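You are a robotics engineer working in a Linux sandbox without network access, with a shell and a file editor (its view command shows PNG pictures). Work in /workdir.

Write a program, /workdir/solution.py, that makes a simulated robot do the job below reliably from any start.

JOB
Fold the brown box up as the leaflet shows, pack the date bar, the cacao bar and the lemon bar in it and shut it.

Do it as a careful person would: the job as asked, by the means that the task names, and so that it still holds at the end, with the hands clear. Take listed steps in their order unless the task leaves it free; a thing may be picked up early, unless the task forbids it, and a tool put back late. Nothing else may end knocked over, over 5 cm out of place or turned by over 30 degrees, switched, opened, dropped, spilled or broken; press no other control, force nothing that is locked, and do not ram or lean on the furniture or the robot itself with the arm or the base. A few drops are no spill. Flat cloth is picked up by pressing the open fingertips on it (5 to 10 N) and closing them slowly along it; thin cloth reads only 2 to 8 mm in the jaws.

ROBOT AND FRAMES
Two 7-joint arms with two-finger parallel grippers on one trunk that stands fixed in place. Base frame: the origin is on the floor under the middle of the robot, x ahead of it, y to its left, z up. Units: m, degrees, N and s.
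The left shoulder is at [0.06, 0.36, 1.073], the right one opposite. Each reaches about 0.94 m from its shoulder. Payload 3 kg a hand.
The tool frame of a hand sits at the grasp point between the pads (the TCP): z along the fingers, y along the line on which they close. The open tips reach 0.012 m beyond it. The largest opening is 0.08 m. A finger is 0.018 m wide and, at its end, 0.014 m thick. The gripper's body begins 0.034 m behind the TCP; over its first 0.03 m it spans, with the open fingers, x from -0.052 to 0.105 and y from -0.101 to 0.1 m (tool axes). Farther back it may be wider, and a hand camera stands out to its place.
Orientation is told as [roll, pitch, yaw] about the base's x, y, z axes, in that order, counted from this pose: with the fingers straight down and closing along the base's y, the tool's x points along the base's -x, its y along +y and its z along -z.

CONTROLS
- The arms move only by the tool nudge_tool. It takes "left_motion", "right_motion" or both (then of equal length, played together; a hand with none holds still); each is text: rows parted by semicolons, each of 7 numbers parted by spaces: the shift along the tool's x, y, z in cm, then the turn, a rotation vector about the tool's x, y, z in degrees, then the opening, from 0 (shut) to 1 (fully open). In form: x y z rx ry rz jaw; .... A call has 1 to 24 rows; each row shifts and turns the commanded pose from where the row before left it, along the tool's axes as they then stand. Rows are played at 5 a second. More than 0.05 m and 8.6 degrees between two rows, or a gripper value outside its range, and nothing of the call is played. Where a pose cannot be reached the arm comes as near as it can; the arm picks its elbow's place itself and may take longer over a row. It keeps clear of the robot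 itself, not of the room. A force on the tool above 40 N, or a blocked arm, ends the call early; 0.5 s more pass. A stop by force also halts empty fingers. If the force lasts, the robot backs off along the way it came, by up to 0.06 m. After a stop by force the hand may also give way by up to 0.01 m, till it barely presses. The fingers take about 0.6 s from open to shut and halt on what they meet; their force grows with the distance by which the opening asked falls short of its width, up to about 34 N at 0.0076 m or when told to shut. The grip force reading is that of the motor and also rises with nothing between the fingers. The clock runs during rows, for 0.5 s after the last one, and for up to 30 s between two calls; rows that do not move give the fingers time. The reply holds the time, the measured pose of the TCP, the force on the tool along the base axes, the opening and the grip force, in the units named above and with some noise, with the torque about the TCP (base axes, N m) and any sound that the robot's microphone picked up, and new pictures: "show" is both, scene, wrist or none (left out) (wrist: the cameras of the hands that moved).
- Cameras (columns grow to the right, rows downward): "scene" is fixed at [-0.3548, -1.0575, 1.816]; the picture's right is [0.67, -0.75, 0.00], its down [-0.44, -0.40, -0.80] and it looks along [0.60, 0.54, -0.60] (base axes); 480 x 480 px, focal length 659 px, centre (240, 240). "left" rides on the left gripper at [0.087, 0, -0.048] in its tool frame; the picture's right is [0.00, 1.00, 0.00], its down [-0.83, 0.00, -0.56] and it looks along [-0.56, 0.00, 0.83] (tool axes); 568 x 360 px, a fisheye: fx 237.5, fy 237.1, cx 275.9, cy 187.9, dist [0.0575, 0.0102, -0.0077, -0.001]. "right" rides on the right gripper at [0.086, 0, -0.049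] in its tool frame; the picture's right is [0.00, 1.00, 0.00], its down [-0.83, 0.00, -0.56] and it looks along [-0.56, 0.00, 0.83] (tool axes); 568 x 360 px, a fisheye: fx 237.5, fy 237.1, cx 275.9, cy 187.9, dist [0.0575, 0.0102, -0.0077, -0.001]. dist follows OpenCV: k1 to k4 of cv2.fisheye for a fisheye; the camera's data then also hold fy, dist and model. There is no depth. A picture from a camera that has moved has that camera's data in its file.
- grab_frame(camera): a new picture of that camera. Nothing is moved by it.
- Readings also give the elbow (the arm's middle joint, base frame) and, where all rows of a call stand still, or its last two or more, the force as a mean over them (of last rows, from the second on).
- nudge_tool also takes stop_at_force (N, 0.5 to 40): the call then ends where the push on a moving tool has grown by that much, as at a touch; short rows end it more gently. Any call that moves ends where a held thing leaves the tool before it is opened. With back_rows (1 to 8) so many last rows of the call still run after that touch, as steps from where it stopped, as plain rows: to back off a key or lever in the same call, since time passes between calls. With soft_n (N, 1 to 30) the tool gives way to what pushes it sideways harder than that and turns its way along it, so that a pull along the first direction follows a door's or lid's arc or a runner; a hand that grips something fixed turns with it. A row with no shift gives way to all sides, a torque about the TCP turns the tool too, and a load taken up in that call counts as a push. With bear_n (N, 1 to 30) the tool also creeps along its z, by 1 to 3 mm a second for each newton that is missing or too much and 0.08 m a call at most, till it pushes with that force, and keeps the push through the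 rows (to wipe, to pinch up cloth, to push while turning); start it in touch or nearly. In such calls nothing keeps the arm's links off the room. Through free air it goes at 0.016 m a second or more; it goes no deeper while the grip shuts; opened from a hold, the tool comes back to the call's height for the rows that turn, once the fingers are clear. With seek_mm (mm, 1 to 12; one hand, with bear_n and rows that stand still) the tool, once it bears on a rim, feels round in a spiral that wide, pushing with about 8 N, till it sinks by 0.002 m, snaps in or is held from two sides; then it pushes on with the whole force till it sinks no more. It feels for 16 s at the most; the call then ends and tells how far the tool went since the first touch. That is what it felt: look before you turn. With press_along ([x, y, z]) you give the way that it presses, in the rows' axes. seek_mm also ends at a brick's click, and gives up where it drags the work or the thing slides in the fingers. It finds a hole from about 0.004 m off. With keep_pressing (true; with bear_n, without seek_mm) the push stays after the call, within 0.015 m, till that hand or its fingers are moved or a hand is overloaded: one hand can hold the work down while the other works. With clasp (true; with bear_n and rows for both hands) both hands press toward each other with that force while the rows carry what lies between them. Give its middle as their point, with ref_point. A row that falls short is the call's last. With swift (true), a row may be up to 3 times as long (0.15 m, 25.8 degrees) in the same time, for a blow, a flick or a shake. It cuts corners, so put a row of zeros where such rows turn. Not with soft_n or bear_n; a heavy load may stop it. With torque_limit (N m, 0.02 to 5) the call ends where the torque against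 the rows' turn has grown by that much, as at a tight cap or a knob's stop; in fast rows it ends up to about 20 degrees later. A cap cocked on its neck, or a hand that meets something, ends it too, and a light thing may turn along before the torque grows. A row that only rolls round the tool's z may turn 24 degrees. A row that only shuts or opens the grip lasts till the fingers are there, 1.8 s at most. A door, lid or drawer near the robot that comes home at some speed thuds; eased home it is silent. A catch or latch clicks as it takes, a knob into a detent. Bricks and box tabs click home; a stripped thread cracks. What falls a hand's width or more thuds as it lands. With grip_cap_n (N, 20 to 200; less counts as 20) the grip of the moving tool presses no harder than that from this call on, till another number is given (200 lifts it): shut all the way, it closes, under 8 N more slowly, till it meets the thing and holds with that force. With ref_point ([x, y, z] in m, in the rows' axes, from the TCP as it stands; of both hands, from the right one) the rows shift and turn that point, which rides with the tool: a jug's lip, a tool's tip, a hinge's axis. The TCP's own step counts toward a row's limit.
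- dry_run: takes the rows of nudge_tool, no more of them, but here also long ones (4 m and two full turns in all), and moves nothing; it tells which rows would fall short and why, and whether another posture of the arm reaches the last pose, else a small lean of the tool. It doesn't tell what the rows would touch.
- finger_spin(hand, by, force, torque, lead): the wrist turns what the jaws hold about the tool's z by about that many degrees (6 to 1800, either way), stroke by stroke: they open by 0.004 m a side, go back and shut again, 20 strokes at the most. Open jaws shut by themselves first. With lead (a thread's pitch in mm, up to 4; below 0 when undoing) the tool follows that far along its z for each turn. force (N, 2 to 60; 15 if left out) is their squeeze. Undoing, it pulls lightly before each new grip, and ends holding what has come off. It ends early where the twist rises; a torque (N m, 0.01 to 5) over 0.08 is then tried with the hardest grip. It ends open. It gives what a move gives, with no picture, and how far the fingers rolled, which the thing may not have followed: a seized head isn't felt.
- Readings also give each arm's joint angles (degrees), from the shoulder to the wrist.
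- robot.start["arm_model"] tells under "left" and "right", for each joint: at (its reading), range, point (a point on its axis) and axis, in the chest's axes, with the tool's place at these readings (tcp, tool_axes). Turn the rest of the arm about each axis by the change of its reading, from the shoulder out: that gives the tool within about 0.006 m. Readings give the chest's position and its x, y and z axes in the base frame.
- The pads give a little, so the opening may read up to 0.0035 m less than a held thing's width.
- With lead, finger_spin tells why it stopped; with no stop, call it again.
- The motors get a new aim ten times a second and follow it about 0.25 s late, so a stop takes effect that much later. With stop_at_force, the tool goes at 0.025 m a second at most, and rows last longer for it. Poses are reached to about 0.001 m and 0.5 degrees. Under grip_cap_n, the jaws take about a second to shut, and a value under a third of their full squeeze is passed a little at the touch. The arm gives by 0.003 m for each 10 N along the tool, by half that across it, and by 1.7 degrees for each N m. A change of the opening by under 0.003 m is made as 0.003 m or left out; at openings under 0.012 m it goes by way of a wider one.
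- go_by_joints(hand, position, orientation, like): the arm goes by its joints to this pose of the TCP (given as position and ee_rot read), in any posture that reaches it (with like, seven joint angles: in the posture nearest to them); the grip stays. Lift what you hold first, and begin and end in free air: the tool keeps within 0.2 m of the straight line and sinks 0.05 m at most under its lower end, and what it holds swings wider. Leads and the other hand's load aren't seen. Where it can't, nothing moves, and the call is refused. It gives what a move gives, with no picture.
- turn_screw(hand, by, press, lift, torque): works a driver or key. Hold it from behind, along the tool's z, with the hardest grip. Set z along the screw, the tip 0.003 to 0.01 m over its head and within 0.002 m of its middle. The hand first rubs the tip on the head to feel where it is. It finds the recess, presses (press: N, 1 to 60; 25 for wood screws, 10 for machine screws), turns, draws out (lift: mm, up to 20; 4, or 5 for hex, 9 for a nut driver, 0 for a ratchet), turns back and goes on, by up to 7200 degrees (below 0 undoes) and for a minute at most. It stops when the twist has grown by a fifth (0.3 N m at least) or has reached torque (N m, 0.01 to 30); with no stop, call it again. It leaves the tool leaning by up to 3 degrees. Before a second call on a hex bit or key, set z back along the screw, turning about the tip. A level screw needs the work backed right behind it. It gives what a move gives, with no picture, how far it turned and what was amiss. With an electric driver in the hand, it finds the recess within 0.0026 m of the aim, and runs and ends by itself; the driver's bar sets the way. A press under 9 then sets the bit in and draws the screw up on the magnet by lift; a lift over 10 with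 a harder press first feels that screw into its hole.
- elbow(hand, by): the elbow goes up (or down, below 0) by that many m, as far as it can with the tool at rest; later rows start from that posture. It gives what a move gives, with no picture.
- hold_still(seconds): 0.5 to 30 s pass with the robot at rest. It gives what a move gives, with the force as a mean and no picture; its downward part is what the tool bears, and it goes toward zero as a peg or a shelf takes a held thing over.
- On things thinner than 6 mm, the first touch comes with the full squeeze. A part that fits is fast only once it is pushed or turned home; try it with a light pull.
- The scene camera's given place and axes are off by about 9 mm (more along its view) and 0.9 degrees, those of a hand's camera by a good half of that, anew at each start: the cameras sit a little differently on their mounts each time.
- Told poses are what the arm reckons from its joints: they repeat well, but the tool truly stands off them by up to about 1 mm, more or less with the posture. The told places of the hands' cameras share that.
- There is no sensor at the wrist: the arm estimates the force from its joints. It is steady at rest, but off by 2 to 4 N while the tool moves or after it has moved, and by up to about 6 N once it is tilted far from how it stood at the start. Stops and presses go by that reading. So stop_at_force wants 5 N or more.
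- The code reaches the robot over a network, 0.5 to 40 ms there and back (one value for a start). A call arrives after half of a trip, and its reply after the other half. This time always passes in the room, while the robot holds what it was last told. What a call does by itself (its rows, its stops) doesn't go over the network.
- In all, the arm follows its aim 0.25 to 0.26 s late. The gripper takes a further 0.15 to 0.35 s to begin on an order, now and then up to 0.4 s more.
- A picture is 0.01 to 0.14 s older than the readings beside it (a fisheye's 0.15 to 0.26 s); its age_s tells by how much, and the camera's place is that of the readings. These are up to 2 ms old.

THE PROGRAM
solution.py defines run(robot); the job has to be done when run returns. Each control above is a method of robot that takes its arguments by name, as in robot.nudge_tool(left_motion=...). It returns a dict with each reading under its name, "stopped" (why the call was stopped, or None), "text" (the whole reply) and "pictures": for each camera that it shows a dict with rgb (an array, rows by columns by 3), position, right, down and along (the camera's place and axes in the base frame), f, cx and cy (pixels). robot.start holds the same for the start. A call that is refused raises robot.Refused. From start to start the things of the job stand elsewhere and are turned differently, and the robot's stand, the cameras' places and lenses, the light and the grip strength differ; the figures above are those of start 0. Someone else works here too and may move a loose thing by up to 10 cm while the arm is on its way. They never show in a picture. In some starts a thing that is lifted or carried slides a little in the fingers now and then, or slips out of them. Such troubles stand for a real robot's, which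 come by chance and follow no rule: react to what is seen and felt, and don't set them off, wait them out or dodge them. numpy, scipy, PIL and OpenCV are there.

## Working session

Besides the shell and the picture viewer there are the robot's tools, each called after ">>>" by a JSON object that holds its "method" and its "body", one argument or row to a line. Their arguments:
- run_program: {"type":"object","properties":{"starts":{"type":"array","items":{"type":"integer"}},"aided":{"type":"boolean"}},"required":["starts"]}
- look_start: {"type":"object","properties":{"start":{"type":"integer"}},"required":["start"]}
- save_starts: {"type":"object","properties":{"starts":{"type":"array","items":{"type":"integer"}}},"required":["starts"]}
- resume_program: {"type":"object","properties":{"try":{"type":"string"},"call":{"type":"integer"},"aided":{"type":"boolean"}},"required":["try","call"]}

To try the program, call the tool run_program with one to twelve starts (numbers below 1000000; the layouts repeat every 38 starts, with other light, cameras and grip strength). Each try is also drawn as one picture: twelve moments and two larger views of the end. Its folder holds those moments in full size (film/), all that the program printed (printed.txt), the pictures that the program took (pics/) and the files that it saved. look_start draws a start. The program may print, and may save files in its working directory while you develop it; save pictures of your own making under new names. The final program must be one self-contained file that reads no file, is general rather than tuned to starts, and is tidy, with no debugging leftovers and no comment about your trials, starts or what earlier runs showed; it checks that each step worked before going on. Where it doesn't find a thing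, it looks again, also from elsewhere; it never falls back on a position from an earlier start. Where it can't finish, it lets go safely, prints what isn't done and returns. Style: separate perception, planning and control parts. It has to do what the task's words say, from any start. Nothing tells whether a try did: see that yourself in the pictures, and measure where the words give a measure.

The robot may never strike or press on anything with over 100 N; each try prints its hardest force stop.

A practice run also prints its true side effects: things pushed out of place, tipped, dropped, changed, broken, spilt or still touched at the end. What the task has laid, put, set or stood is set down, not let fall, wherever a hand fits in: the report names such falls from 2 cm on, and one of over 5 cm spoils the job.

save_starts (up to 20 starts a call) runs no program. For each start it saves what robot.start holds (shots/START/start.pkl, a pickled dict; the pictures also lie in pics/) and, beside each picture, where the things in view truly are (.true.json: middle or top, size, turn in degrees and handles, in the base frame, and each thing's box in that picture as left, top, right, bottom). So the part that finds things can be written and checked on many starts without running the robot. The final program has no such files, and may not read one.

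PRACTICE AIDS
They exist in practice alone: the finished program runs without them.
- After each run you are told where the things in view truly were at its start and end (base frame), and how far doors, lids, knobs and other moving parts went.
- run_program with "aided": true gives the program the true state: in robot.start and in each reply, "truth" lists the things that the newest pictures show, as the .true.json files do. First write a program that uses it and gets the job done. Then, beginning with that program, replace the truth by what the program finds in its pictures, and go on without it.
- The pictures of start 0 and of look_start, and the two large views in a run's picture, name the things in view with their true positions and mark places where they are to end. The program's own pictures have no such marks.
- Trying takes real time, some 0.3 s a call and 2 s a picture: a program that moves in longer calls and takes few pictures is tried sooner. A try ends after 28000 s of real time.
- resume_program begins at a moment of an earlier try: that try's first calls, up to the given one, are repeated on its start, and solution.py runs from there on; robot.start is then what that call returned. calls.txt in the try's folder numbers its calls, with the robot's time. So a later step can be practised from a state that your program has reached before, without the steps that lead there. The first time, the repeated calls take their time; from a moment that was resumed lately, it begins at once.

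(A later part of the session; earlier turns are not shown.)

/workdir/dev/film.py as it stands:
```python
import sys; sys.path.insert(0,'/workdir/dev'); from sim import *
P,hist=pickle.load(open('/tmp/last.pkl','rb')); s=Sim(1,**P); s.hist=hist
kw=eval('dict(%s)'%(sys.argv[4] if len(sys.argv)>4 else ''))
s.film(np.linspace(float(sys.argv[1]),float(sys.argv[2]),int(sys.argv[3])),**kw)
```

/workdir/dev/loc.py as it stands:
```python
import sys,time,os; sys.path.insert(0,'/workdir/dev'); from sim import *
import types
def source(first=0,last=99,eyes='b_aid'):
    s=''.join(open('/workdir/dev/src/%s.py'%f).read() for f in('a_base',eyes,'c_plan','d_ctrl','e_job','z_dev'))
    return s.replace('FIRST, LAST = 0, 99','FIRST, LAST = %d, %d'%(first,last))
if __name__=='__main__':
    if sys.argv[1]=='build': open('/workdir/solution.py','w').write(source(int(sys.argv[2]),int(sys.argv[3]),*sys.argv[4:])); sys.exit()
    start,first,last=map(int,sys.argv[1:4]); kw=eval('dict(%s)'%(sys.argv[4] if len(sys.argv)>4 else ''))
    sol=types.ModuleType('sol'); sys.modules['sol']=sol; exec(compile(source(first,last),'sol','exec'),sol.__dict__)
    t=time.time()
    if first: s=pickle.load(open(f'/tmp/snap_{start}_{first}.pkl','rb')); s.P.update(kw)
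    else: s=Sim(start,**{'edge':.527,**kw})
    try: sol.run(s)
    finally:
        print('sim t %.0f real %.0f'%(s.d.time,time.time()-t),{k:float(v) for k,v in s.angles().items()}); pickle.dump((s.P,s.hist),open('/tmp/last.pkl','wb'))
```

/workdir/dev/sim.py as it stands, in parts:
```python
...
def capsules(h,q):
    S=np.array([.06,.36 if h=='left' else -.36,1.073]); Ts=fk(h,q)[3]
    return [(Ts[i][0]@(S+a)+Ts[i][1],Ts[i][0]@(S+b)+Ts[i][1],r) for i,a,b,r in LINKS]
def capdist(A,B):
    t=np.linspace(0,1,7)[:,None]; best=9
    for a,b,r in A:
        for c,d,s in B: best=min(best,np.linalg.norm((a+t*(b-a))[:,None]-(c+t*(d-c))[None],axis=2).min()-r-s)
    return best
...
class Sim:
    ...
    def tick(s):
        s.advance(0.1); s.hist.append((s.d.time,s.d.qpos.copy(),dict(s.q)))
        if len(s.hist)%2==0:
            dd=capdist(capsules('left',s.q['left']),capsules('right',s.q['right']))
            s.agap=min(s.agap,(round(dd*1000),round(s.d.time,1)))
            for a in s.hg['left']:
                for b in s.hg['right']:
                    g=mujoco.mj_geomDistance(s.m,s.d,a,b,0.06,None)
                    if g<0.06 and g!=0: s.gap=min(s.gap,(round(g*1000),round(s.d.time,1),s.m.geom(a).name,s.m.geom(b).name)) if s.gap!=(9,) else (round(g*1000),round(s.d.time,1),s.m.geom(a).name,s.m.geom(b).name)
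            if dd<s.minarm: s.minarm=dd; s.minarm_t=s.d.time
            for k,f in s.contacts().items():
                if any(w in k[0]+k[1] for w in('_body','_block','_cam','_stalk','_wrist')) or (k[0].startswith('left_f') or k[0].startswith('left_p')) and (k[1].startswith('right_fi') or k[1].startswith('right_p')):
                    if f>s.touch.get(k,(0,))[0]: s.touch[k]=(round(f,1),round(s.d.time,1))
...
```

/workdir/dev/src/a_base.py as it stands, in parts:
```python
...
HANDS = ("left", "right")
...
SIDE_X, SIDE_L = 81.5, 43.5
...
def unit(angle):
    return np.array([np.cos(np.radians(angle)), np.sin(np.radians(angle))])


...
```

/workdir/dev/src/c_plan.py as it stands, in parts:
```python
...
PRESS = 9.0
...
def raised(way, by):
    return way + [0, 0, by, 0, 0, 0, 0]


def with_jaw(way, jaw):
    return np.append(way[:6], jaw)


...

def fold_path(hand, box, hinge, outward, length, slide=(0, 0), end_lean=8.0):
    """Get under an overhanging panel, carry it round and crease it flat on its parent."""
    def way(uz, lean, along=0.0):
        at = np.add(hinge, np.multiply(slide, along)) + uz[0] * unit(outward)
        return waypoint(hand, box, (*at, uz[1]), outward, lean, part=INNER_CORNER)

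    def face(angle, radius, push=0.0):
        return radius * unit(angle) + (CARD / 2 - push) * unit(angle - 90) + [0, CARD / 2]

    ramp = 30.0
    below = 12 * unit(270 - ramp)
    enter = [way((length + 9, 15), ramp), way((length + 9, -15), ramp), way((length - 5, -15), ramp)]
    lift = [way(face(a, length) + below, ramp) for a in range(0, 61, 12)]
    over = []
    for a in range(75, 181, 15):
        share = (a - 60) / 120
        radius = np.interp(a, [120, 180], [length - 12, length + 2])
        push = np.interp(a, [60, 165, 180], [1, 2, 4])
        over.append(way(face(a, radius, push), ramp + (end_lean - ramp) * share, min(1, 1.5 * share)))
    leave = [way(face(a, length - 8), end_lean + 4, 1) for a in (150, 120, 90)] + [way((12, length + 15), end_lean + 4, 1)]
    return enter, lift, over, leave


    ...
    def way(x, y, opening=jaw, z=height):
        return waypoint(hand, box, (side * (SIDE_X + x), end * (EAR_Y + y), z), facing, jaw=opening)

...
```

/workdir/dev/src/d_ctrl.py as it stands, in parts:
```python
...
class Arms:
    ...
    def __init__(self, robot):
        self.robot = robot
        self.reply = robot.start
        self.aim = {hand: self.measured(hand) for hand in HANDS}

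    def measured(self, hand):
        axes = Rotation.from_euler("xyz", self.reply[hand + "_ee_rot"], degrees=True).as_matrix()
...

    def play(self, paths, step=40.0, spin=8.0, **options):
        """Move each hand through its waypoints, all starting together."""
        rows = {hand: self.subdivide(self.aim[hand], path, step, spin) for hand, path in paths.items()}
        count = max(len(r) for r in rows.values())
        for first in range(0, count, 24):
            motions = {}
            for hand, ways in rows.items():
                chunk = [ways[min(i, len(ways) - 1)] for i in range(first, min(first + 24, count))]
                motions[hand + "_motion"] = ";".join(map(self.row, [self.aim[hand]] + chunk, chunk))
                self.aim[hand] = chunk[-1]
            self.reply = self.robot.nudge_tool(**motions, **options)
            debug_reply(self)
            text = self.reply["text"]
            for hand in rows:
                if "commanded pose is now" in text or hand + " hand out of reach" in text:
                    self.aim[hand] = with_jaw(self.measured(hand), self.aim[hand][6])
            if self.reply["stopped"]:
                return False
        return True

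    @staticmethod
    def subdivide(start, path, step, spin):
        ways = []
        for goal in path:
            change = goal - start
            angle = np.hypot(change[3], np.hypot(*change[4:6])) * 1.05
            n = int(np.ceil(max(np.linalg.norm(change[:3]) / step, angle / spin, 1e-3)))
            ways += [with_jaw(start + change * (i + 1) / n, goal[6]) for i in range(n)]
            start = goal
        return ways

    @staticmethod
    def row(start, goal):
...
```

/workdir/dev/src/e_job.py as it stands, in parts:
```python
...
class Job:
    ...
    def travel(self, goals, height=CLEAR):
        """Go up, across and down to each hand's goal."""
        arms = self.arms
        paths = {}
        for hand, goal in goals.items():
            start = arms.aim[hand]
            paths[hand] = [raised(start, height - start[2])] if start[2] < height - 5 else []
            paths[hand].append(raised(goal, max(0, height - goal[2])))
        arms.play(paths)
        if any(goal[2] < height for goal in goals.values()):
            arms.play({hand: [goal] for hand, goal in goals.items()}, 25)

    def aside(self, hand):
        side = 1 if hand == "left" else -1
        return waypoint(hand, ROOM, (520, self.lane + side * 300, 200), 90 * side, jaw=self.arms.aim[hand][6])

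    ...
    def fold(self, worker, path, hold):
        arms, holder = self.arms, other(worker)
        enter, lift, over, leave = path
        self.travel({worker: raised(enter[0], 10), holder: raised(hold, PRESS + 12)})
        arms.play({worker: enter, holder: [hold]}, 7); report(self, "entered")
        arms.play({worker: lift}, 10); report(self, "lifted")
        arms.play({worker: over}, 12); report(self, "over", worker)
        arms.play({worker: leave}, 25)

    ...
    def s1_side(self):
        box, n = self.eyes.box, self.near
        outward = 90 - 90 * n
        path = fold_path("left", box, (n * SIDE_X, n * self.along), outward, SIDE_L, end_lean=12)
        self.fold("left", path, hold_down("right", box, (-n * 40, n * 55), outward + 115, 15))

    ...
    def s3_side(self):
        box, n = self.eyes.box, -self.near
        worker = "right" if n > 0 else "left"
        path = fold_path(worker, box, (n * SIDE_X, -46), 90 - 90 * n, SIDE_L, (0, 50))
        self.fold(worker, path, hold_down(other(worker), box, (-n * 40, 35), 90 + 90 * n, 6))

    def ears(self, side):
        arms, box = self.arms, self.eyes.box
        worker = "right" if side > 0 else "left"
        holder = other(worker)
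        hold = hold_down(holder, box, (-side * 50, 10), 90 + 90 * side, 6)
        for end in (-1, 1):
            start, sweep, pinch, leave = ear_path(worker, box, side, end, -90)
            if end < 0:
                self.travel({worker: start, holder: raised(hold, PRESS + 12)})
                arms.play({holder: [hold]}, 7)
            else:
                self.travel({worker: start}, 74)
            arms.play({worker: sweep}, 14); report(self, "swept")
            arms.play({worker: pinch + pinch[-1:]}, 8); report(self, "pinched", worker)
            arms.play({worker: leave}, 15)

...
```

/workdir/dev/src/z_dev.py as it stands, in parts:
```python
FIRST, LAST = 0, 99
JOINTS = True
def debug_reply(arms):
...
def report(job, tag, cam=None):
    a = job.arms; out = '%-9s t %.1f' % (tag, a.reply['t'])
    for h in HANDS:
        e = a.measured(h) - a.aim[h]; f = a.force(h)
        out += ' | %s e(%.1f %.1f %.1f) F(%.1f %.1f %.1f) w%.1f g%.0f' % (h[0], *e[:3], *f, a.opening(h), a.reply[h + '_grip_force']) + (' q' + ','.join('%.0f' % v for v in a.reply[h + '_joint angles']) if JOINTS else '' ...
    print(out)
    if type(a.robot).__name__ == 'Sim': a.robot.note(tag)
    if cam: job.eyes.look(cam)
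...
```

>>> {"method": "run_program", "body": {
  "starts": [1,3],
  "aided": true
}}

```text
start 1: the program ran to its end; ended at 50 s after 40 calls; force stops 0; side effects: bar box is still touched; picture: runs/015_start1/film.png
truly, at the start (base frame, m): brown box middle [0.642, -0.163, 0.741], turned 176.0 degrees; date bar middle [0.613, 0.154, 0.749], turned 143.0 degrees; brown box inside top [0.642, -0.164, 0.743], turned 176.0 degrees; cacao bar middle [0.695, 0.129, 0.749], turned 174.0 degrees; lemon bar middle [0.808, 0.141, 0.749], turned -93.0 degrees; brown box right side middle [0.539, -0.156, 0.741], turned to 0.0 degrees (shut 90.0, open 0.0); pothos cutting middle [0.669, 0.285, 0.824], turned -20.0 degrees; brown box right front ear middle [0.546, -0.061, 0.741], turned to -0.0 degrees (shut 90.0, open 0.0); brown box right back ear middle [0.533, -0.248, 0.741], turned to 0.0 degrees (shut 90.0, open 0.0); pothos cutting middle [0.723, 0.285, 0.824], turned 20.0 degrees; brown box front wall middle [0.648, -0.07, 0.741], turned to -0.0 degrees (shut 90.0, open 0.0); brown box back wall middle [0.636, -0.256, 0.741], turned to -0.0 degrees (shut 90.0, open 0.0); brown box wall top middle [0.65, -0.045, 0.741], turned to -0.0 degrees (shut 90.0, open 0.0); glass tube middle [0.669, 0.375, 0.813], turned -90.0 degrees; brown box inner wall middle [0.652, -0.02, 0.741], turned to 0.0 degrees (shut 90.0, open 0.0); brown box right lid wing middle [0.537, -0.34, 0.741], turned to 0.0 degrees (shut 90.0, open 0.0)
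truly, at the end (base frame, m): brown box middle [0.54, -0.204, 0.741], turned -91.0 degrees; date bar middle [0.613, 0.154, 0.749], turned 143.0 degrees; cacao bar middle [0.695, 0.129, 0.749], turned 174.0 degrees; lemon bar middle [0.808, 0.141, 0.749], turned -93.0 degrees; brown box left side middle [0.542, -0.117, 0.762], turned to 74.9 degrees (shut 90.0, open 0.0); brown box right side middle [0.538, -0.29, 0.762], turned to 76.7 degrees (shut 90.0, open 0.0); brown box back wall middle [0.634, -0.206, 0.741], turned to 0.1 degrees (shut 90.0, open 0.0); brown box right back ear middle [0.631, -0.296, 0.761], turned to -9.8 degrees (shut 90.0, open 0.0); brown box left back ear middle [0.635, -0.116, 0.761], turned to -6.1 degrees (shut 90.0, open 0.0); brown box left front ear middle [0.447, -0.112, 0.761], turned to -6.1 degrees (shut 90.0, open 0.0); brown box front wall middle [0.447, -0.202, 0.741], turned to 0.0 degrees (shut 90.0, open 0.0); brown box right front ear middle [0.443, -0.292, 0.761], turned to -9.8 degrees (shut 90.0, open 0.0); brown box lid middle [0.722, -0.208, 0.742], turned to -0.1 degrees (shut 90.0, open 0.0); brown box wall top middle [0.422, -0.201, 0.741], turned to 0.0 degrees (shut 90.0, open 0.0); brown box right lid wing middle [0.722, -0.301, 0.742], turned to 0.0 degrees (shut 90.0, open 0.0); brown box inner wall middle [0.398, -0.201, 0.741], turned to 0.0 degrees (shut 90.0, open 0.0)
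truly, parts that move: brown box right side turns from 90 (shut) to 0 (open) degrees: 0 at the start, 0 to 146.6 on the way, 76.7 at the end; brown box right front ear turns from 90 (shut) to 0 (open) degrees: -0 at the start, -27.2 to -0 on the way, -9.8 at the end; brown box right back ear turns from 90 (shut) to 0 (open) degrees: 0 at the start, -27.2 to 0.2 on the way, -9.8 at the end; brown box front wall turns from 90 (shut) to 0 (open) degrees: -0 at the start, -0 to 0.4 on the way, 0 at the end; brown box back wall turns from 90 (shut) to 0 (open) degrees: -0 at the start, -0.3 to 0.3 on the way, 0.1 at the end; brown box wall top turns from 90 (shut) to 0 (open) degrees: -0 at the start, -0 to -0 on the way, 0 at the end; brown box inner wall turns from 90 (shut) to 0 (open) degrees: 0 at the start, 0 to 0 on the way, 0 at the end; brown box right lid wing turns from 90 (shut) to 0 (open) degrees: 0 at the start, 0 to 0 on the way, 0 at the end
'right back ear': -10.1}
  > left hand out of reach, approached as far as the arm can: row 3 (row 3: the arm would meet the other arm; short by 0.003 m and 1.0 degrees)
over      t 22.5 | l e(0.0 0.0 0.0) F(-12.0 4.1 11.8) w0.0 g34 q40,48,4,96,-30,27,64 | r e(5.3 -2.1 9.0) F(4.4 -2.0 16.4) w0.0 g32 q-11,44,23,109,-3,32,-103
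    SEE [0.627, -0.162, 0.741] 174.0 0 {'right side': 146.6, 'right front ear': -27.2, 'left back ear': 1.4, 'right back ear': -27.2}
== s2_turn
gripped   t 30.0 | l e(3.7 1.1 -6.8) F(-0.7 -0.2 0.1) w0.0 g34 q-2,8,31,130,-6,44,-56 | r e(-0.7 -0.4 0.6) F(0.0 -0.1 1.8) w2.5 g44 q9,29,10,132,-14,20,-53
carried   t 33.4 | l e(3.7 1.2 -6.8) F(0.1 0.7 -0.7) w0.0 g34 q-2,8,31,130,-6,44,-56 | r e(0.1 -0.2 0.0) F(-0.8 -1.2 1.2) w2.5 g44 q-22,31,27,133,-36,23,-146
    SEE [0.536, -0.2, 0.742] -90.0 0 {'right side': 76.8, 'right back ear': -9.9, 'right front ear': -9.8}
== s3_side
entered   t 42.1 | l e(2.3 2.0 -6.9) F(-0.4 2.4 0.0) w0.0 g34 q5,54,35,120,1,-2,-67 | r e(0.8 0.2 8.9) F(-4.7 -1.1 19.7) w0.0 g31 q-9,34,19,130,-16,18,-68
lifted    t 43.9 | l e(2.9 4.5 -6.0) F(-2.1 9.1 -0.9) w0.0 g34 q6,48,36,121,3,2,-64 | r e(2.8 -2.5 8.5) F(-0.4 -6.0 18.8) w0.0 g31 q-9,34,19,130,-16,18,-68
over      t 45.6 | l e(2.4 4.0 -7.1) F(-3.9 6.9 -0.8) w0.0 g34 q20,46,24,111,1,14,-55 | r e(3.4 -2.6 8.9) F(2.5 -6.3 17.9) w0.0 g30 q-9,34,19,130,-16,17,-68
    SEE [0.538, -0.204, 0.741] -89.0 0 {'left side': 94.2, 'right side': 76.7, 'right back ear': -9.8, 'left back ear': 1.1, 'right front ear': -9.8}
over      t 46.7 | l e(1.9 3.2 -6.4) F(-4.9 6.8 2.3) w0.0 g34 q24,47,21,106,0,18,-53 | r e(3.5 -2.5 8.9) F(1.9 -7.0 18.6) w0.0 g31 q-9,34,19,130,-16,17,-68
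    SEE [0.539, -0.203, 0.741] -89.0 0 {'left side': 118.5, 'right side': 76.7, 'right back ear': -9.8, 'left back ear': 1.1, 'right front ear': -9.8}
over      t 47.9 | l e(1.4 5.0 -5.6) F(-6.1 10.8 3.8) w0.0 g34 q27,48,18,102,-1,22,-50 | r e(3.8 -2.4 8.9) F(3.5 -6.0 17.1) w0.0 g30 q-9,34,19,129,-16,17,-68
    SEE [0.539, -0.203, 0.741] -90.0 0 {'left side': 136.3, 'right side': 76.7, 'right back ear': -9.8, 'left back ear': -3.1, 'left front ear': -3.1, 'right front ear': -9.8}
over      t 49.0 | l e(2.3 8.2 -2.6) F(-10.8 20.1 13.1) w0.0 g34 q30,48,16,99,-3,26,-48 | r e(4.5 -4.6 8.8) F(4.0 -11.0 15.6) w0.0 g31 q-9,34,19,129,-16,17,-68
    SEE [0.541, -0.206, 0.741] -91.0 0 {'left side': 144.0, 'right side': 76.7, 'right back ear': -9.8, 'left back ear': -19.3, 'left front ear': -19.3, 'right front ear': -9.8}

start 3: the program ran to its end; ended at 54 s after 46 calls; force stops 1, the hardest at 40 N; side effects: bar box is still touched; picture: runs/015_start3/film.png
truly, at the start (base frame, m): brown box middle [0.736, -0.271, 0.741], turned 151.0 degrees; date bar middle [0.596, 0.132, 0.749], turned 150.0 degrees; brown box inside top [0.736, -0.273, 0.743], turned 151.0 degrees; cacao bar middle [0.81, 0.029, 0.749], turned 3.0 degrees; lemon bar middle [0.609, 0.006, 0.749], turned 179.0 degrees; pothos cutting middle [0.669, 0.235, 0.824], turned -20.0 degrees; brown box right lid wing middle [0.565, -0.386, 0.741], turned to 0.0 degrees (shut 90.0, open 0.0); brown box right back ear middle [0.601, -0.302, 0.741], turned to 0.0 degrees (shut 90.0, open 0.0); pothos cutting middle [0.723, 0.235, 0.824], turned 20.0 degrees; glass tube middle [0.669, 0.325, 0.813], turned -90.0 degrees; brown box right side middle [0.646, -0.221, 0.741], turned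 to 0.0 degrees (shut 90.0, open 0.0); brown box lid middle [0.648, -0.429, 0.741], turned to 0.0 degrees (shut 90.0, open 0.0); glass tube middle [0.723, 0.325, 0.813], turned -90.0 degrees; pothos cutting middle [0.777, 0.235, 0.824], turned -5.0 degrees; brown box back wall middle [0.691, -0.353, 0.741], turned to -0.0 degrees (shut 90.0, open 0.0); cutting holder middle [0.75, 0.235, 0.777], turned -90.0 degrees
truly, at the end (base frame, m): brown box middle [0.575, -0.277, 0.741], turned -90.0 degrees; date bar middle [0.596, 0.132, 0.749], turned 150.0 degrees; brown box inside top [0.577, -0.277, 0.743], turned -90.0 degrees; cacao bar middle [0.81, 0.029, 0.749], turned 3.0 degrees; lemon bar middle [0.608, 0.008, 0.749], turned 176.0 degrees; brown box left side middle [0.575, -0.176, 0.751], turned to 25.7 degrees (shut 90.0, open 0.0); brown box front wall middle [0.482, -0.278, 0.741], turned to -0.1 degrees (shut 90.0, open 0.0); brown box back wall middle [0.668, -0.277, 0.741], turned to -0.0 degrees (shut 90.0, open 0.0); brown box left front ear middle [0.479, -0.177, 0.751], turned to 0.2 degrees (shut 90.0, open 0.0); brown box left back ear middle [0.667, -0.176, 0.751], turned to 0.4 degrees (shut 90.0, open 0.0); brown box wall top middle [0.457, -0.278, 0.741], turned to 0.0 degrees (shut 90.0, open 0.0); brown box right side middle [0.575, -0.367, 0.761], turned to 67.3 degrees (shut 90.0, open 0.0); brown box inner wall middle [0.432, -0.278, 0.741], turned to 0.0 degrees (shut 90.0, open 0.0); brown box right front ear middle [0.48, -0.367, 0.761], turned to -0.0 degrees (shut 90.0, open 0.0); brown box right back ear middle [0.668, -0.367, 0.761], turned to 0.2 degrees (shut 90.0, open 0.0); brown box lid middle [0.756, -0.277, 0.741], turned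 to 0.0 degrees (shut 90.0, open 0.0)
truly, parts that move: brown box right lid wing turns from 90 (shut) to 0 (open) degrees: 0 at the start, 0 to 0 on the way, 0 at the end; brown box right back ear turns from 90 (shut) to 0 (open) degrees: 0 at the start, 0 to 0.2 on the way, 0.2 at the end; brown box right side turns from 90 (shut) to 0 (open) degrees: 0 at the start, 0 to 123.1 on the way, 67.3 at the end; brown box lid turns from 90 (shut) to 0 (open) degrees: 0 at the start, -0.1 to 0.2 on the way, 0 at the end; brown box back wall turns from 90 (shut) to 0 (open) degrees: -0 at the start, -0.4 to 1.2 on the way, -0 at the end; brown box left side turns from 90 (shut) to 0 (open) degrees: 0 at the start, 0 to 58.3 on the way, 25.7 at the end; brown box left back ear turns from 90 (shut) to 0 (open) degrees: 0 at the start, 0 to 0.4 on the way, 0.4 at the end; brown box front wall turns from 90 (shut) to 0 (open) degrees: -0 at the start, -0.1 to 0.4 on the way, -0.1 at the end
9,40,20,118,6,24,-97
    SEE [0.634, -0.27, 0.741] 152.0 0 {'right side': 123.1}
  > left hand out of reach, approached as far as the arm can: row 1 (row 1: the arm would meet the other arm; short by 0.013 m and 4.0 degrees)
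== s2_turn
gripped   t 31.2 | l e(1.0 -1.5 1.6) F(-0.2 -0.9 -1.1) w0.0 g20 q14,6,16,129,-3,45,-58 | r e(0.1 -0.1 1.3) F(-0.2 -0.1 4.4) w2.8 g29 q5,27,6,134,-8,19,-43
carried   t 34.9 | l e(0.9 -1.4 1.6) F(-0.2 -0.4 1.2) w0.0 g20 q14,6,16,129,-3,45,-58 | r e(-0.8 -0.1 0.3) F(1.1 1.7 2.8) w2.8 g28 q-24,32,28,133,-38,24,-144
    SEE [0.536, -0.2, 0.742] -90.0 0 {'right side': 68.3}
== s3_side
  > stopped in row 4 (right hand): the force on the tool passed its limit at 40 N (the readings are from after the stop); the commanded pose is now the measured one
entered   t 42.0 | l e(0.0 0.0 0.0) F(-0.7 0.1 0.9) w0.0 g21 q7,45,36,124,28,1,-87 | r e(0.0 0.0 0.0) F(2.3 1.3 3.1) w0.0 g22 q-11,34,20,130,-18,18,-67
lifted    t 44.1 | l e(-1.0 2.4 0.1) F(-6.0 7.2 1.1) w0.0 g21 q12,44,34,121,27,3,-83 | r e(1.8 -2.6 3.0) F(2.1 -2.8 7.8) w0.0 g0 q-11,34,20,130,-18,19,-67
over      t 45.8 | l e(-0.9 0.6 -0.7) F(-2.1 2.5 -0.2) w0.0 g21 q30,42,16,110,21,15,-69 | r e(1.0 -0.8 1.7) F(1.5 -0.7 7.4) w0.0 g0 q-11,34,20,130,-18,18,-67
    SEE [0.552, -0.227, 0.744] -91.0 2 {'left side': 58.3, 'right side': 67.6}
over      t 47.0 | l e(-0.8 0.4 -0.4) F(-3.3 2.7 -0.3) w0.0 g21 q34,44,12,106,18,19,-65 | r e(1.0 -0.5 1.3) F(3.6 -0.8 4.8) w0.1 g1 q-11,34,20,130,-18,18,-67
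    SEE [0.558, -0.237, 0.743] -92.0 1 {'left side': 57.1, 'right side': 67.5}
over      t 48.1 | l e(-0.8 0.9 -0.3) F(-1.7 2.5 -1.0) w0.0 g20 q38,45,8,102,16,22,-61 | r e(0.6 -0.3 0.9) F(2.0 -0.6 5.2) w0.1 g0 q-11,34,20,130,-18,18,-67
    SEE [0.565, -0.25, 0.742] -93.0 1 {'left side': 52.2, 'right side': 67.4}
over      t 49.2 | l e(-0.5 0.5 0.3) F(-0.7 1.5 -0.3) w0.0 g20 q40,47,6,98,14,26,-58 | r e(0.2 -0.2 0.2) F(1.2 -0.6 3.7) w0.1 g0 q-11,34,20,130,-18,18,-67
    SEE [0.57, -0.264, 0.742] -92.0 0 {'left side': 44.1, 'right side': 67.4}
over      t 50.6 | l e(0.4 1.6 1.3) F(-1.1 4.7 2.6) w0.0 g20 q40,49,6,95,6,28,-52 | r e(0.4 -1.9 0.0) F(1.3 -2.3 2.2) w0.0 g0 q-11,34,20,130,-18,18,-67
    SEE [0.574, -0.275, 0.741] -90.0 0 {'left side': 32.2, 'right side': 67.3}
over      t 52.2 | l e(3.3 4.3 5.7) F(-3.0 15.1 11.3) w0.0 g21 q34,52,13,94,-7,28,-42 | r e(1.4 -5.4 -0.3) F(3.1 -11.2 0.6) w0.0 g0 q-12,34,21,130,-17,18,-68
    SEE [0.575, -0.279, 0.741] -90.0 0 {'left side': 25.7, 'right side': 67.3}
```

```bash
cd /workdir; head -16 runs/015_start1/printed.txt | cut -c1-230; echo; head -24 runs/015_start3/printed.txt| cut -c1-230
```

```text
== s0_drag
dragged   t 6.9 | l e(-0.1 0.4 -0.7) F(-0.3 1.0 -0.7) w80.0 g0 q16,6,14,130,-2,44,-59 | r e(2.9 0.4 5.9) F(3.9 0.5 11.4) w80.0 g0 q15,36,2,120,-2,24,19
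    SEE [0.618, -0.162, 0.741] 176.0 0 {}
== s1_side
entered   t 15.4 | l e(-0.0 -0.0 -0.5) F(-0.1 1.8 -2.3) w0.0 g34 q68,49,-22,108,-51,9,102 | r e(0.6 -0.1 9.0) F(-6.6 -1.7 20.3) w0.0 g32 q-11,44,23,109,-3,32,-103
lifted    t 17.1 | l e(-1.4 1.2 -1.2) F(-4.3 2.8 -3.9) w0.0 g34 q64,44,-19,109,-49,12,95 | r e(3.7 -0.7 9.0) F(-0.3 0.1 17.5) w0.0 g32 q-11,44,23,109,-3,32,-103
over      t 18.3 | l e(-0.9 -0.2 -0.1) F(-4.8 1.6 0.7) w0.0 g34 q51,44,-6,105,-39,18,79 | r e(3.8 -0.6 9.0) F(0.1 0.1 17.5) w0.0 g32 q-11,44,23,109,-3,32,-103
    SEE [0.624, -0.161, 0.741] 175.0 0 {'right side': 97.1, 'left back ear': 1.6}
over      t 19.2 | l e(-1.3 -0.6 1.5) F(-5.1 1.4 1.7) w0.0 g34 q48,44,-3,103,-36,20,75 | r e(3.8 -0.5 9.0) F(0.5 0.5 17.5) w0.0 g32 q-11,44,23,109,-3,32,-103
    SEE [0.624, -0.161, 0.741] 175.0 0 {'right side': 111.9, 'left back ear': 1.6}
over      t 20.2 | l e(-1.8 -0.1 0.1) F(-5.1 0.3 0.9) w0.0 g34 q45,46,0,100,-34,23,71 | r e(3.8 -0.5 9.0) F(0.5 0.6 17.4) w0.0 g32 q-11,44,23,109,-3,32,-103
    SEE [0.624, -0.161, 0.741] 175.0 0 {'right side': 129.6, 'left back ear': 1.6}
over      t 21.3 | l e(-3.6 -0.5 2.5) F(-11.1 4.0 6.3) w0.0 g34 q42,47,3,98,-31,25,67 | r e(4.6 -1.1 8.8) F(1.7 -1.6 17.4) w0.0 g32 q-11,44,23,109,-3,32,-103
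    SEE [0.625, -0.161, 0.741] 175.0 0 {'right side': 140.1, 'right front ear': -10.1, 'left back ear': 1.4, 'right back ear': -10.1}
  > left hand out of reach, approached as far as the arm can: row 3 (row 3: the arm would meet the other arm; short by 0.003 m and 1.0 degrees)
over      t 22.5 | l e(0.0 0.0 0.0) F(-12.0 4.1 11.8) w0.0 g34 q40,48,4,96,-30,27,64 | r e(5.3 -2.1 9.0) F(4.4 -2.0 16.4) w0.0 g32 q-11,44,23,109,-3,32,-103

== s0_drag
dragged   t 9.5 | l e(-0.1 0.4 0.4) F(1.0 0.3 -1.2) w80.0 g0 q21,6,9,130,-1,44,-60 | r e(2.9 0.6 5.5) F(6.8 3.1 14.3) w80.0 g0 q4,32,2,129,-4,19,10
    SEE [0.629, -0.268, 0.741] 153.0 0 {}
== s1_side
entered   t 17.5 | l e(-1.1 0.3 0.2) F(0.9 2.0 0.7) w0.0 g20 q68,58,-18,96,-17,2,51 | r e(0.8 0.4 7.9) F(-5.9 2.8 21.8) w0.0 g21 q-19,40,20,118,6,25,-97
lifted    t 19.2 | l e(-2.0 1.7 1.1) F(-3.9 3.6 -0.3) w0.0 g20 q65,54,-16,95,-17,7,48 | r e(3.5 -0.9 8.1) F(2.3 1.2 18.5) w0.0 g21 q-19,40,20,118,6,24,-97
over      t 20.3 | l e(-2.2 -0.3 1.4) F(-3.9 1.2 0.4) w0.0 g20 q56,55,-7,85,-14,19,39 | r e(3.5 -0.9 8.1) F(2.9 1.7 18.0) w0.0 g21 q-19,40,20,118,6,24,-97
    SEE [0.633, -0.27, 0.741] 152.0 0 {'right side': 96.3}
over      t 21.3 | l e(-2.0 -0.2 2.9) F(-3.2 1.7 2.6) w0.0 g21 q54,57,-4,81,-13,23,36 | r e(3.5 -0.9 8.1) F(3.1 1.7 17.9) w0.0 g22 q-19,40,20,118,6,24,-97
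    SEE [0.633, -0.27, 0.741] 152.0 0 {'right side': 111.4}
  > left hand out of reach, approached as far as the arm can: row 2 (row 2: the arm would meet the other arm; short by 0.003 m and 1.0 degrees)
over      t 22.2 | l e(0.0 0.0 0.0) F(-3.9 2.7 0.9) w0.0 g20 q53,58,-3,78,-12,26,35 | r e(3.5 -0.9 8.1) F(3.2 1.6 17.5) w0.0 g21 q-19,40,20,118,6,24,-97
    SEE [0.633, -0.27, 0.741] 152.0 0 {'right side': 122.9}
  > left hand out of reach, approached as far as the arm can: row 1 (row 1: the arm would meet the other arm; short by 0.004 m and 1.0 degrees)
over      t 22.9 | l e(0.0 0.0 0.0) F(-3.8 2.5 1.2) w0.0 g21 q53,58,-3,78,-12,26,35 | r e(3.5 -0.9 8.1) F(3.1 1.5 17.6) w0.0 g21 q-19,40,20,118,6,24,-97
    SEE [0.633, -0.27, 0.741] 152.0 0 {'right side': 123.0}
  > left hand out of reach, approached as far as the arm can: row 1 (row 1: the arm would meet the other arm; short by 0.004 m and 1.0 degrees)
over      t 23.6 | l e(0.0 0.0 0.0) F(-3.7 2.6 1.1) w0.0 g20 q53,58,-3,78,-12,26,35 | r e(3.5 -0.8 8.1) F(3.1 1.6 17.6) w0.0 g22 q-19,40,20,118,6,24,-97
    SEE [0.634, -0.27, 0.741] 152.0 0 {'right side': 123.0}
  > left hand out of reach, approached as far as the arm can: row 1 (row 1: the arm would meet the other arm; short by 0.005 m and 1.0 degrees)
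over      t 24.4 | l e(0.0 0.0 0.0) F(-3.5 2.6 1.1) w0.0 g20 q53,58,-3,78,-12,26,35 | r e(3.5 -0.8 8.1) F(3.1 1.7 17.5) w0.0 g21 q-19,40,20,118,6,24,-97
    SEE [0.634, -0.27, 0.741] 152.0 0 {'right side': 123.1}
  > left hand out of reach, approached as far as the arm can: row 1 (row 1: the arm would meet the other arm; short by 0.013 m and 4.0 degrees)
== s2_turn
```

View /workdir/runs/015_start1/film.png

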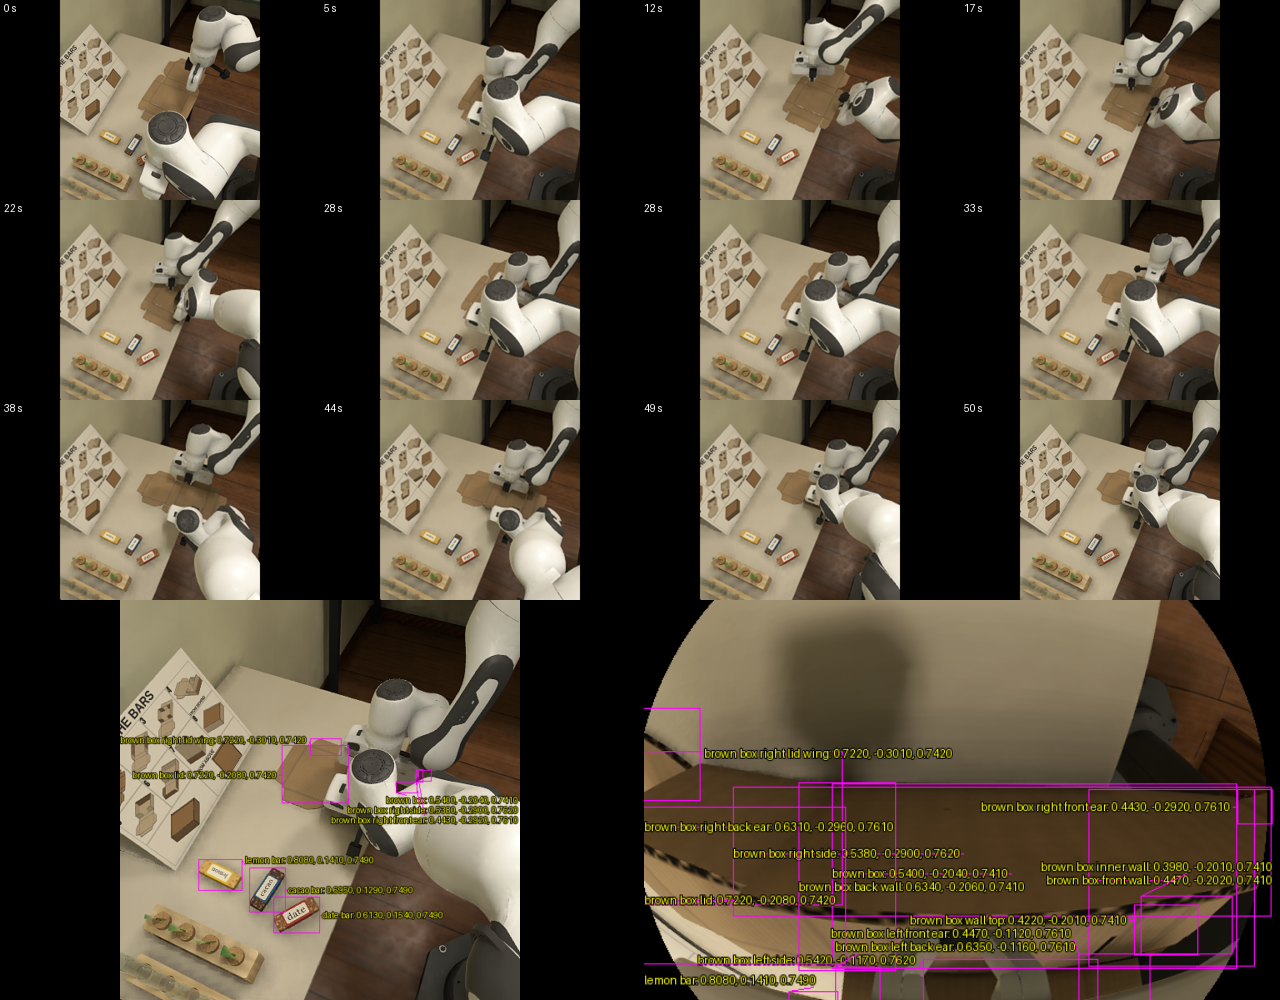

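```bash
cd /workdir; cat > dev/gap.py <<'E'
import sys; sys.path.insert(0,'/workdir/dev'); from sim import *
s=Sim(1)
def gaps(ql,qr):
    q={'left':np.radians(ql),'right':np.radians(qr)}
    for h in H:
        p,R,_,_=fk(h,q[h]); a=s.m.jnt_qposadr[s.m.body(h).jntadr[0]]; s.d.qpos[a:a+7]=np.r_[p,Rot.from_matrix(R).as_quat(scalar_first=True)]
    mujoco.mj_forward(s.m,s.d)
    hg=min((round(mujoco.mj_geomDistance(s.m,s.d,a,b,0.2,None)*1000),s.m.geom(a).name,s.m.geom(b).name) for a in s.hg['left'] for b in s.hg['right'])
    A,B=capsules('left',q['left']),capsules('right',q['right'])
    ag=sorted((round(capdist([a],[b])*1000),i,j) for i,a in enumerate(A) for j,b in enumerate(B))[:2]
    return hg,ag
if __name__=='__main__':
    for t,a,b in [('limit',(40,48,4,96,-30,27,64),(-11,44,23,109,-3,32,-103)),('limit',(53,58,-3,78,-12,26,35),(-19,40,20,118,6,24,-97)),('ok',(30,48,16,99,-3,26,-48),(-9,34,19,129,-16,17,-68)),('ok',(34,52,13,94,-7,28,-42),(-12,34,21,130,-17,18,-68))]: print(t,gaps(a,b))
E
python3 dev/gap.py; grep -rh "would meet" runs/*/printed.txt | sort | uniq -c | head
```

```text
limit ((14, 'left_body', 'right_body'), [(10, 6, 4), (17, 6, 5)])
limit ((10, 'left_body', 'right_body'), [(4, 6, 4), (7, 6, 5)])
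ok ((0, 'left_body', 'right_finger-1'), [(42, 6, 6), (51, 6, 4)])
ok ((0, 'left_block', 'right_block'), [(30, 6, 6), (43, 6, 4)])
      2   > left hand out of reach, approached as far as the arm can: row 1 (row 1: the arm would meet the other arm; short by 0.004 m and 1.0 degrees)
      1   > left hand out of reach, approached as far as the arm can: row 1 (row 1: the arm would meet the other arm; short by 0.005 m and 1.0 degrees)
      1   > left hand out of reach, approached as far as the arm can: row 1 (row 1: the arm would meet the other arm; short by 0.013 m and 4.0 degrees)
      1   > left hand out of reach, approached as far as the arm can: row 2 (row 2: the arm would meet the other arm; short by 0.003 m and 1.0 degrees)
      1   > left hand out of reach, approached as far as the arm can: row 3 (row 3: the arm would meet the other arm; short by 0.003 m and 1.0 degrees)
```

```bash
cd /workdir; python3 - <<'E'
import sys; sys.path.insert(0,'dev'); from sub import sub
sub('c_plan','def fold_path(hand, box, hinge, outward, length, slide=(0, 0), end_lean=8.0):','def fold_path(hand, box, hinge, outward, length, stop, end_lean):')
sub('c_plan','''    def way(uz, lean, along=0.0):
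        at = np.add(hinge, np.multiply(slide, along)) + uz[0] * unit(outward)
''','''    def way(uz, lean):
        at = hinge + uz[0] * unit(outward)
''')
sub('c_plan','''    for a in range(75, 181, 15):
        share = (a - 60) / 120
''','''    for a in np.linspace(60, stop, round((stop - 60) / 15) + 1)[1:]:
        share = (a - 60) / (stop - 60)
''')
sub('c_plan','''ramp + (end_lean - ramp) * share, min(1, 1.5 * share)))
    leave = [way(face(a, length - 8), end_lean + 4, 1) for a in (150, 120, 90)] + [way((12, length + 15), end_lean + 4, 1)]''','''ramp + (end_lean - ramp) * share))
    leave = [way(face(a, length - 8), end_lean) for a in (150, 120, 90) if a < stop] + [way((16, length + 15), end_lean)]''')
sub('e_job','outward, SIDE_L, end_lean=12)','outward, SIDE_L, 137, 28)')
sub('e_job','SIDE_L, (0, 50))','SIDE_L, 137, 26)')
sub('e_job','''        self.travel({worker: raised(enter[0], 10), holder: raised(hold, PRESS + 12)})
        arms.play({worker: enter, holder: [hold]}, 7); report(self, "entered")
''','''        self.travel({worker: raised(enter[0], 10), holder: raised(hold, PRESS + 12)})
        arms.play({worker: enter, holder: self.ease_down(hold)}, 7); report(self, "entered")
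''')
sub('e_job','''    def aside(self''','''    @staticmethod
    def ease_down(hold):
        return [raised(hold, z) for z in np.arange(PRESS + 3, -1, -3)]

    def aside(self''')
sub('e_job','arms.play({holder: [hold]}, 7)','arms.play({holder: self.ease_down(hold)})')
sub('e_job','''        arms.play(paths)
''','''        arms.play(paths)
        arms.settle(goals)
''')
sub('e_job','''        if any(goal[2] < height for goal in goals.values()):
            arms.play(''','''        if any(np.abs(goal - arms.aim[hand]).max() > 0.5 for hand, goal in goals.items()):
            arms.play(''')
sub('d_ctrl','''                    self.aim[hand] = with_jaw(self.measured(hand), self.aim[hand][6])
''','''                    self.aim[hand] = with_jaw(self.measured(hand), self.aim[hand][6])
                    self.unsure.add(hand)
''')
sub('d_ctrl','''        self.aim = {hand: self.measured(hand) for hand in HANDS}
''','''        self.aim = {hand: self.measured(hand) for hand in HANDS}
        self.unsure = set()
''')
sub('d_ctrl','''    def play(self''','''    def settle(self, hands):
        """In free air, take up the commanded pose again where a stop has lost it."""
        for hand in self.unsure & set(hands):
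            self.aim[hand] = with_jaw(self.measured(hand), self.aim[hand][6])
        self.unsure -= set(hands)

    def play(self''')
sub('z_dev','JOINTS = True','JOINTS = False')
sub('dev/sim.py','if g<0.06 and g!=0:','if g<0.06 and abs(g)>1e-9:')
E
cat > /tmp/l.sh <<'E'
cd /workdir; python3 dev/loc.py "$@" 2>&1 | sed 's/np.float64//g' | cut -c1-${W:-260}
E
bash /tmp/l.sh 1 0 3; bash /tmp/l.sh 1 4 4 v=1
```

```text
== s0_drag
dragged   t 6.9 | l e(0.0 0.0 -0.1) F(0.2 1.2 0.5) w81.1 g9 | r e(3.9 0.3 6.3) F(4.3 0.2 8.9) w80.0 g0
    SEE [(0.6175), (-0.1632), (0.7415)] 175.6 0.0 {}
== s1_side
   -- hand gap (9,) arm gap (158, 7.9) touch {} maxF 9
entered   t 15.5 | l e(-0.1 0.2 -0.3) F(-0.9 1.0 0.3) w-2.2 g20 | r e(0.8 0.2 9.2) F(-3.2 -1.1 15.7) w-2.1 g20
lifted    t 17.2 | l e(-2.3 1.4 -1.5) F(-4.7 2.3 -0.5) w-2.3 g20 | r e(3.2 0.1 9.3) F(1.3 -0.9 14.4) w-2.3 g20
over      t 18.7 | l e(-2.6 -1.2 0.7) F(-6.0 -0.0 3.1) w-2.2 g20 | r e(3.3 0.1 9.3) F(1.3 -1.0 14.7) w-2.3 g20
    SEE [(0.6254), (-0.1639), (0.7415)] 173.9 0.0 {'right side': 125.0}
== s2_turn
   -- hand gap (31, 18.5, 'left_body', 'right_body') arm gap (49, 18.3) touch {} maxF 15
gripped   t 25.3 | l e(0.0 0.0 -0.1) F(-0.0 -0.9 -1.3) w-2.2 g20 | r e(0.7 0.0 1.0) F(1.0 0.0 1.4) w3.0 g32
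carried   t 28.6 | l e(0.0 0.0 -0.1) F(-0.2 -1.0 -1.2) w-2.2 g20 | r e(0.3 -0.1 0.1) F(-1.2 -0.4 0.3) w3.0 g32
    SEE [(0.5344), (-0.1889), (0.7415)] -90.1 0.0 {'right side': 64.5}
== s3_side
   -- hand gap (9,) arm gap (46, 21.1) touch {} maxF 13
entered   t 37.0 | l e(-0.0 0.2 -0.2) F(0.0 1.2 -0.9) w-2.2 g20 | r e(0.8 0.2 9.3) F(-3.1 -0.7 16.5) w-2.1 g20
lifted    t 38.7 | l e(-0.7 2.4 -1.0) F(-1.1 4.8 -1.5) w-2.3 g20 | r e(1.1 -0.3 9.3) F(-3.0 -1.8 16.5) w-2.1 g20
over      t 40.2 | l e(0.6 4.4 0.7) F(-0.9 9.1 3.5) w-2.3 g20 | r e(1.6 -0.8 9.3) F(-2.4 -2.2 16.4) w-2.2 g20
    SEE [(0.5347), (-0.1909), (0.7415)] -89.3 0.0 {'right side': 64.5, 'left side': 130.9, 'left front ear': -1.2, 'left back ear': -1.2}
   -- hand gap (58, 39.9, 'left_block', 'right_block') arm gap (53, 39.7) touch {} maxF 16
sim t 41 real 14 {'right side': 64.5, 'left side': 67.8, 'right front ear': -0.0, 'left front ear': -0.0, 'right back ear': -0.0, 'left back ear': -0.0, 'front wall': -0.1, 'wall top': -0.0, 'inner wall': -0.0, 'back wall': 0.0, 'lid': -0.0, 'right lid wing': 
== s4_ears
swept     t 49.9 | l e(-2.1 0.4 1.0) F(-4.5 1.3 2.7) w67.9 g18 | r e(6.2 -1.1 9.3) F(4.6 -2.9 14.3) w-2.5 g19
         {'base|right_finger1': 19.1, 'left_front_ear|wall_top': 1.9, 'left_finger-1|left_front_ear': 5.0}
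pinched   t 51.8 | l e(-1.4 4.3 -0.3) F(-3.6 8.4 1.9) w14.6 g20 | r e(6.5 -1.7 9.4) F(5.3 -4.7 15.2) w-2.4 g19
         {'base|right_finger1': 12.7, 'left_finger-1|left_front_ear': 4.5, 'left_body|right_wrist': 5.7}
    SEE [(0.5716), (-0.2316), (0.7415)] -92.3 0.0 {'right side': 64.5, 'left side': 86.2, 'left front ear': 12.0}
swept     t 58.0 | l e(0.6 0.7 0.7) F(1.4 1.0 0.5) w68.0 g22 | r e(5.4 1.3 9.4) F(3.1 0.6 15.0) w-2.5 g19
         {'base|right_finger1': 13.5, 'left_finger-1|left_side': 2.7, 'left_body|right_block': 0.9}
pinched   t 59.9 | l e(7.1 8.0 0.2) F(10.7 12.2 0.5) w13.6 g21 | r e(-0.4 -3.4 9.3) F(-7.2 -7.5 17.3) w-2.4 g19
         {'base|right_finger1': 16.9, 'left_body|right_block': 12.7}
    SEE [(0.5706), (-0.2432), (0.7415)] -90.8 0.0 {'right side': 64.5, 'left side': 67.8, 'left front ear': 12.1}
   -- hand gap (0, 50.9, 'left_body', 'right_wrist') arm gap (-1, 52.1) touch {('left_body', 'right_wrist'): ((42.5), 52.7), ('left_body', 'right_block'): ((45.0), 53.7)} maxF 37
sim t 61 real 6 {'right side': 64.5, 'left side': 67.8, 'right front ear': -0.0, 'left front ear': 12.1, 'right back ear': -0.0, 'left back ear': -0.0, 'front wall': -0.1, 'wall top': -0.0, 'inner wall': -0.0, 'back wall': -0.0, 'lid': 0.0, 'right lid wing': -
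```

```bash
cd /workdir; python3 dev/film.py 45.5 51 12 "az=0,el=55,span=0.34,centre=(.5,-.17,.77)"
```

```text
(no output)
```

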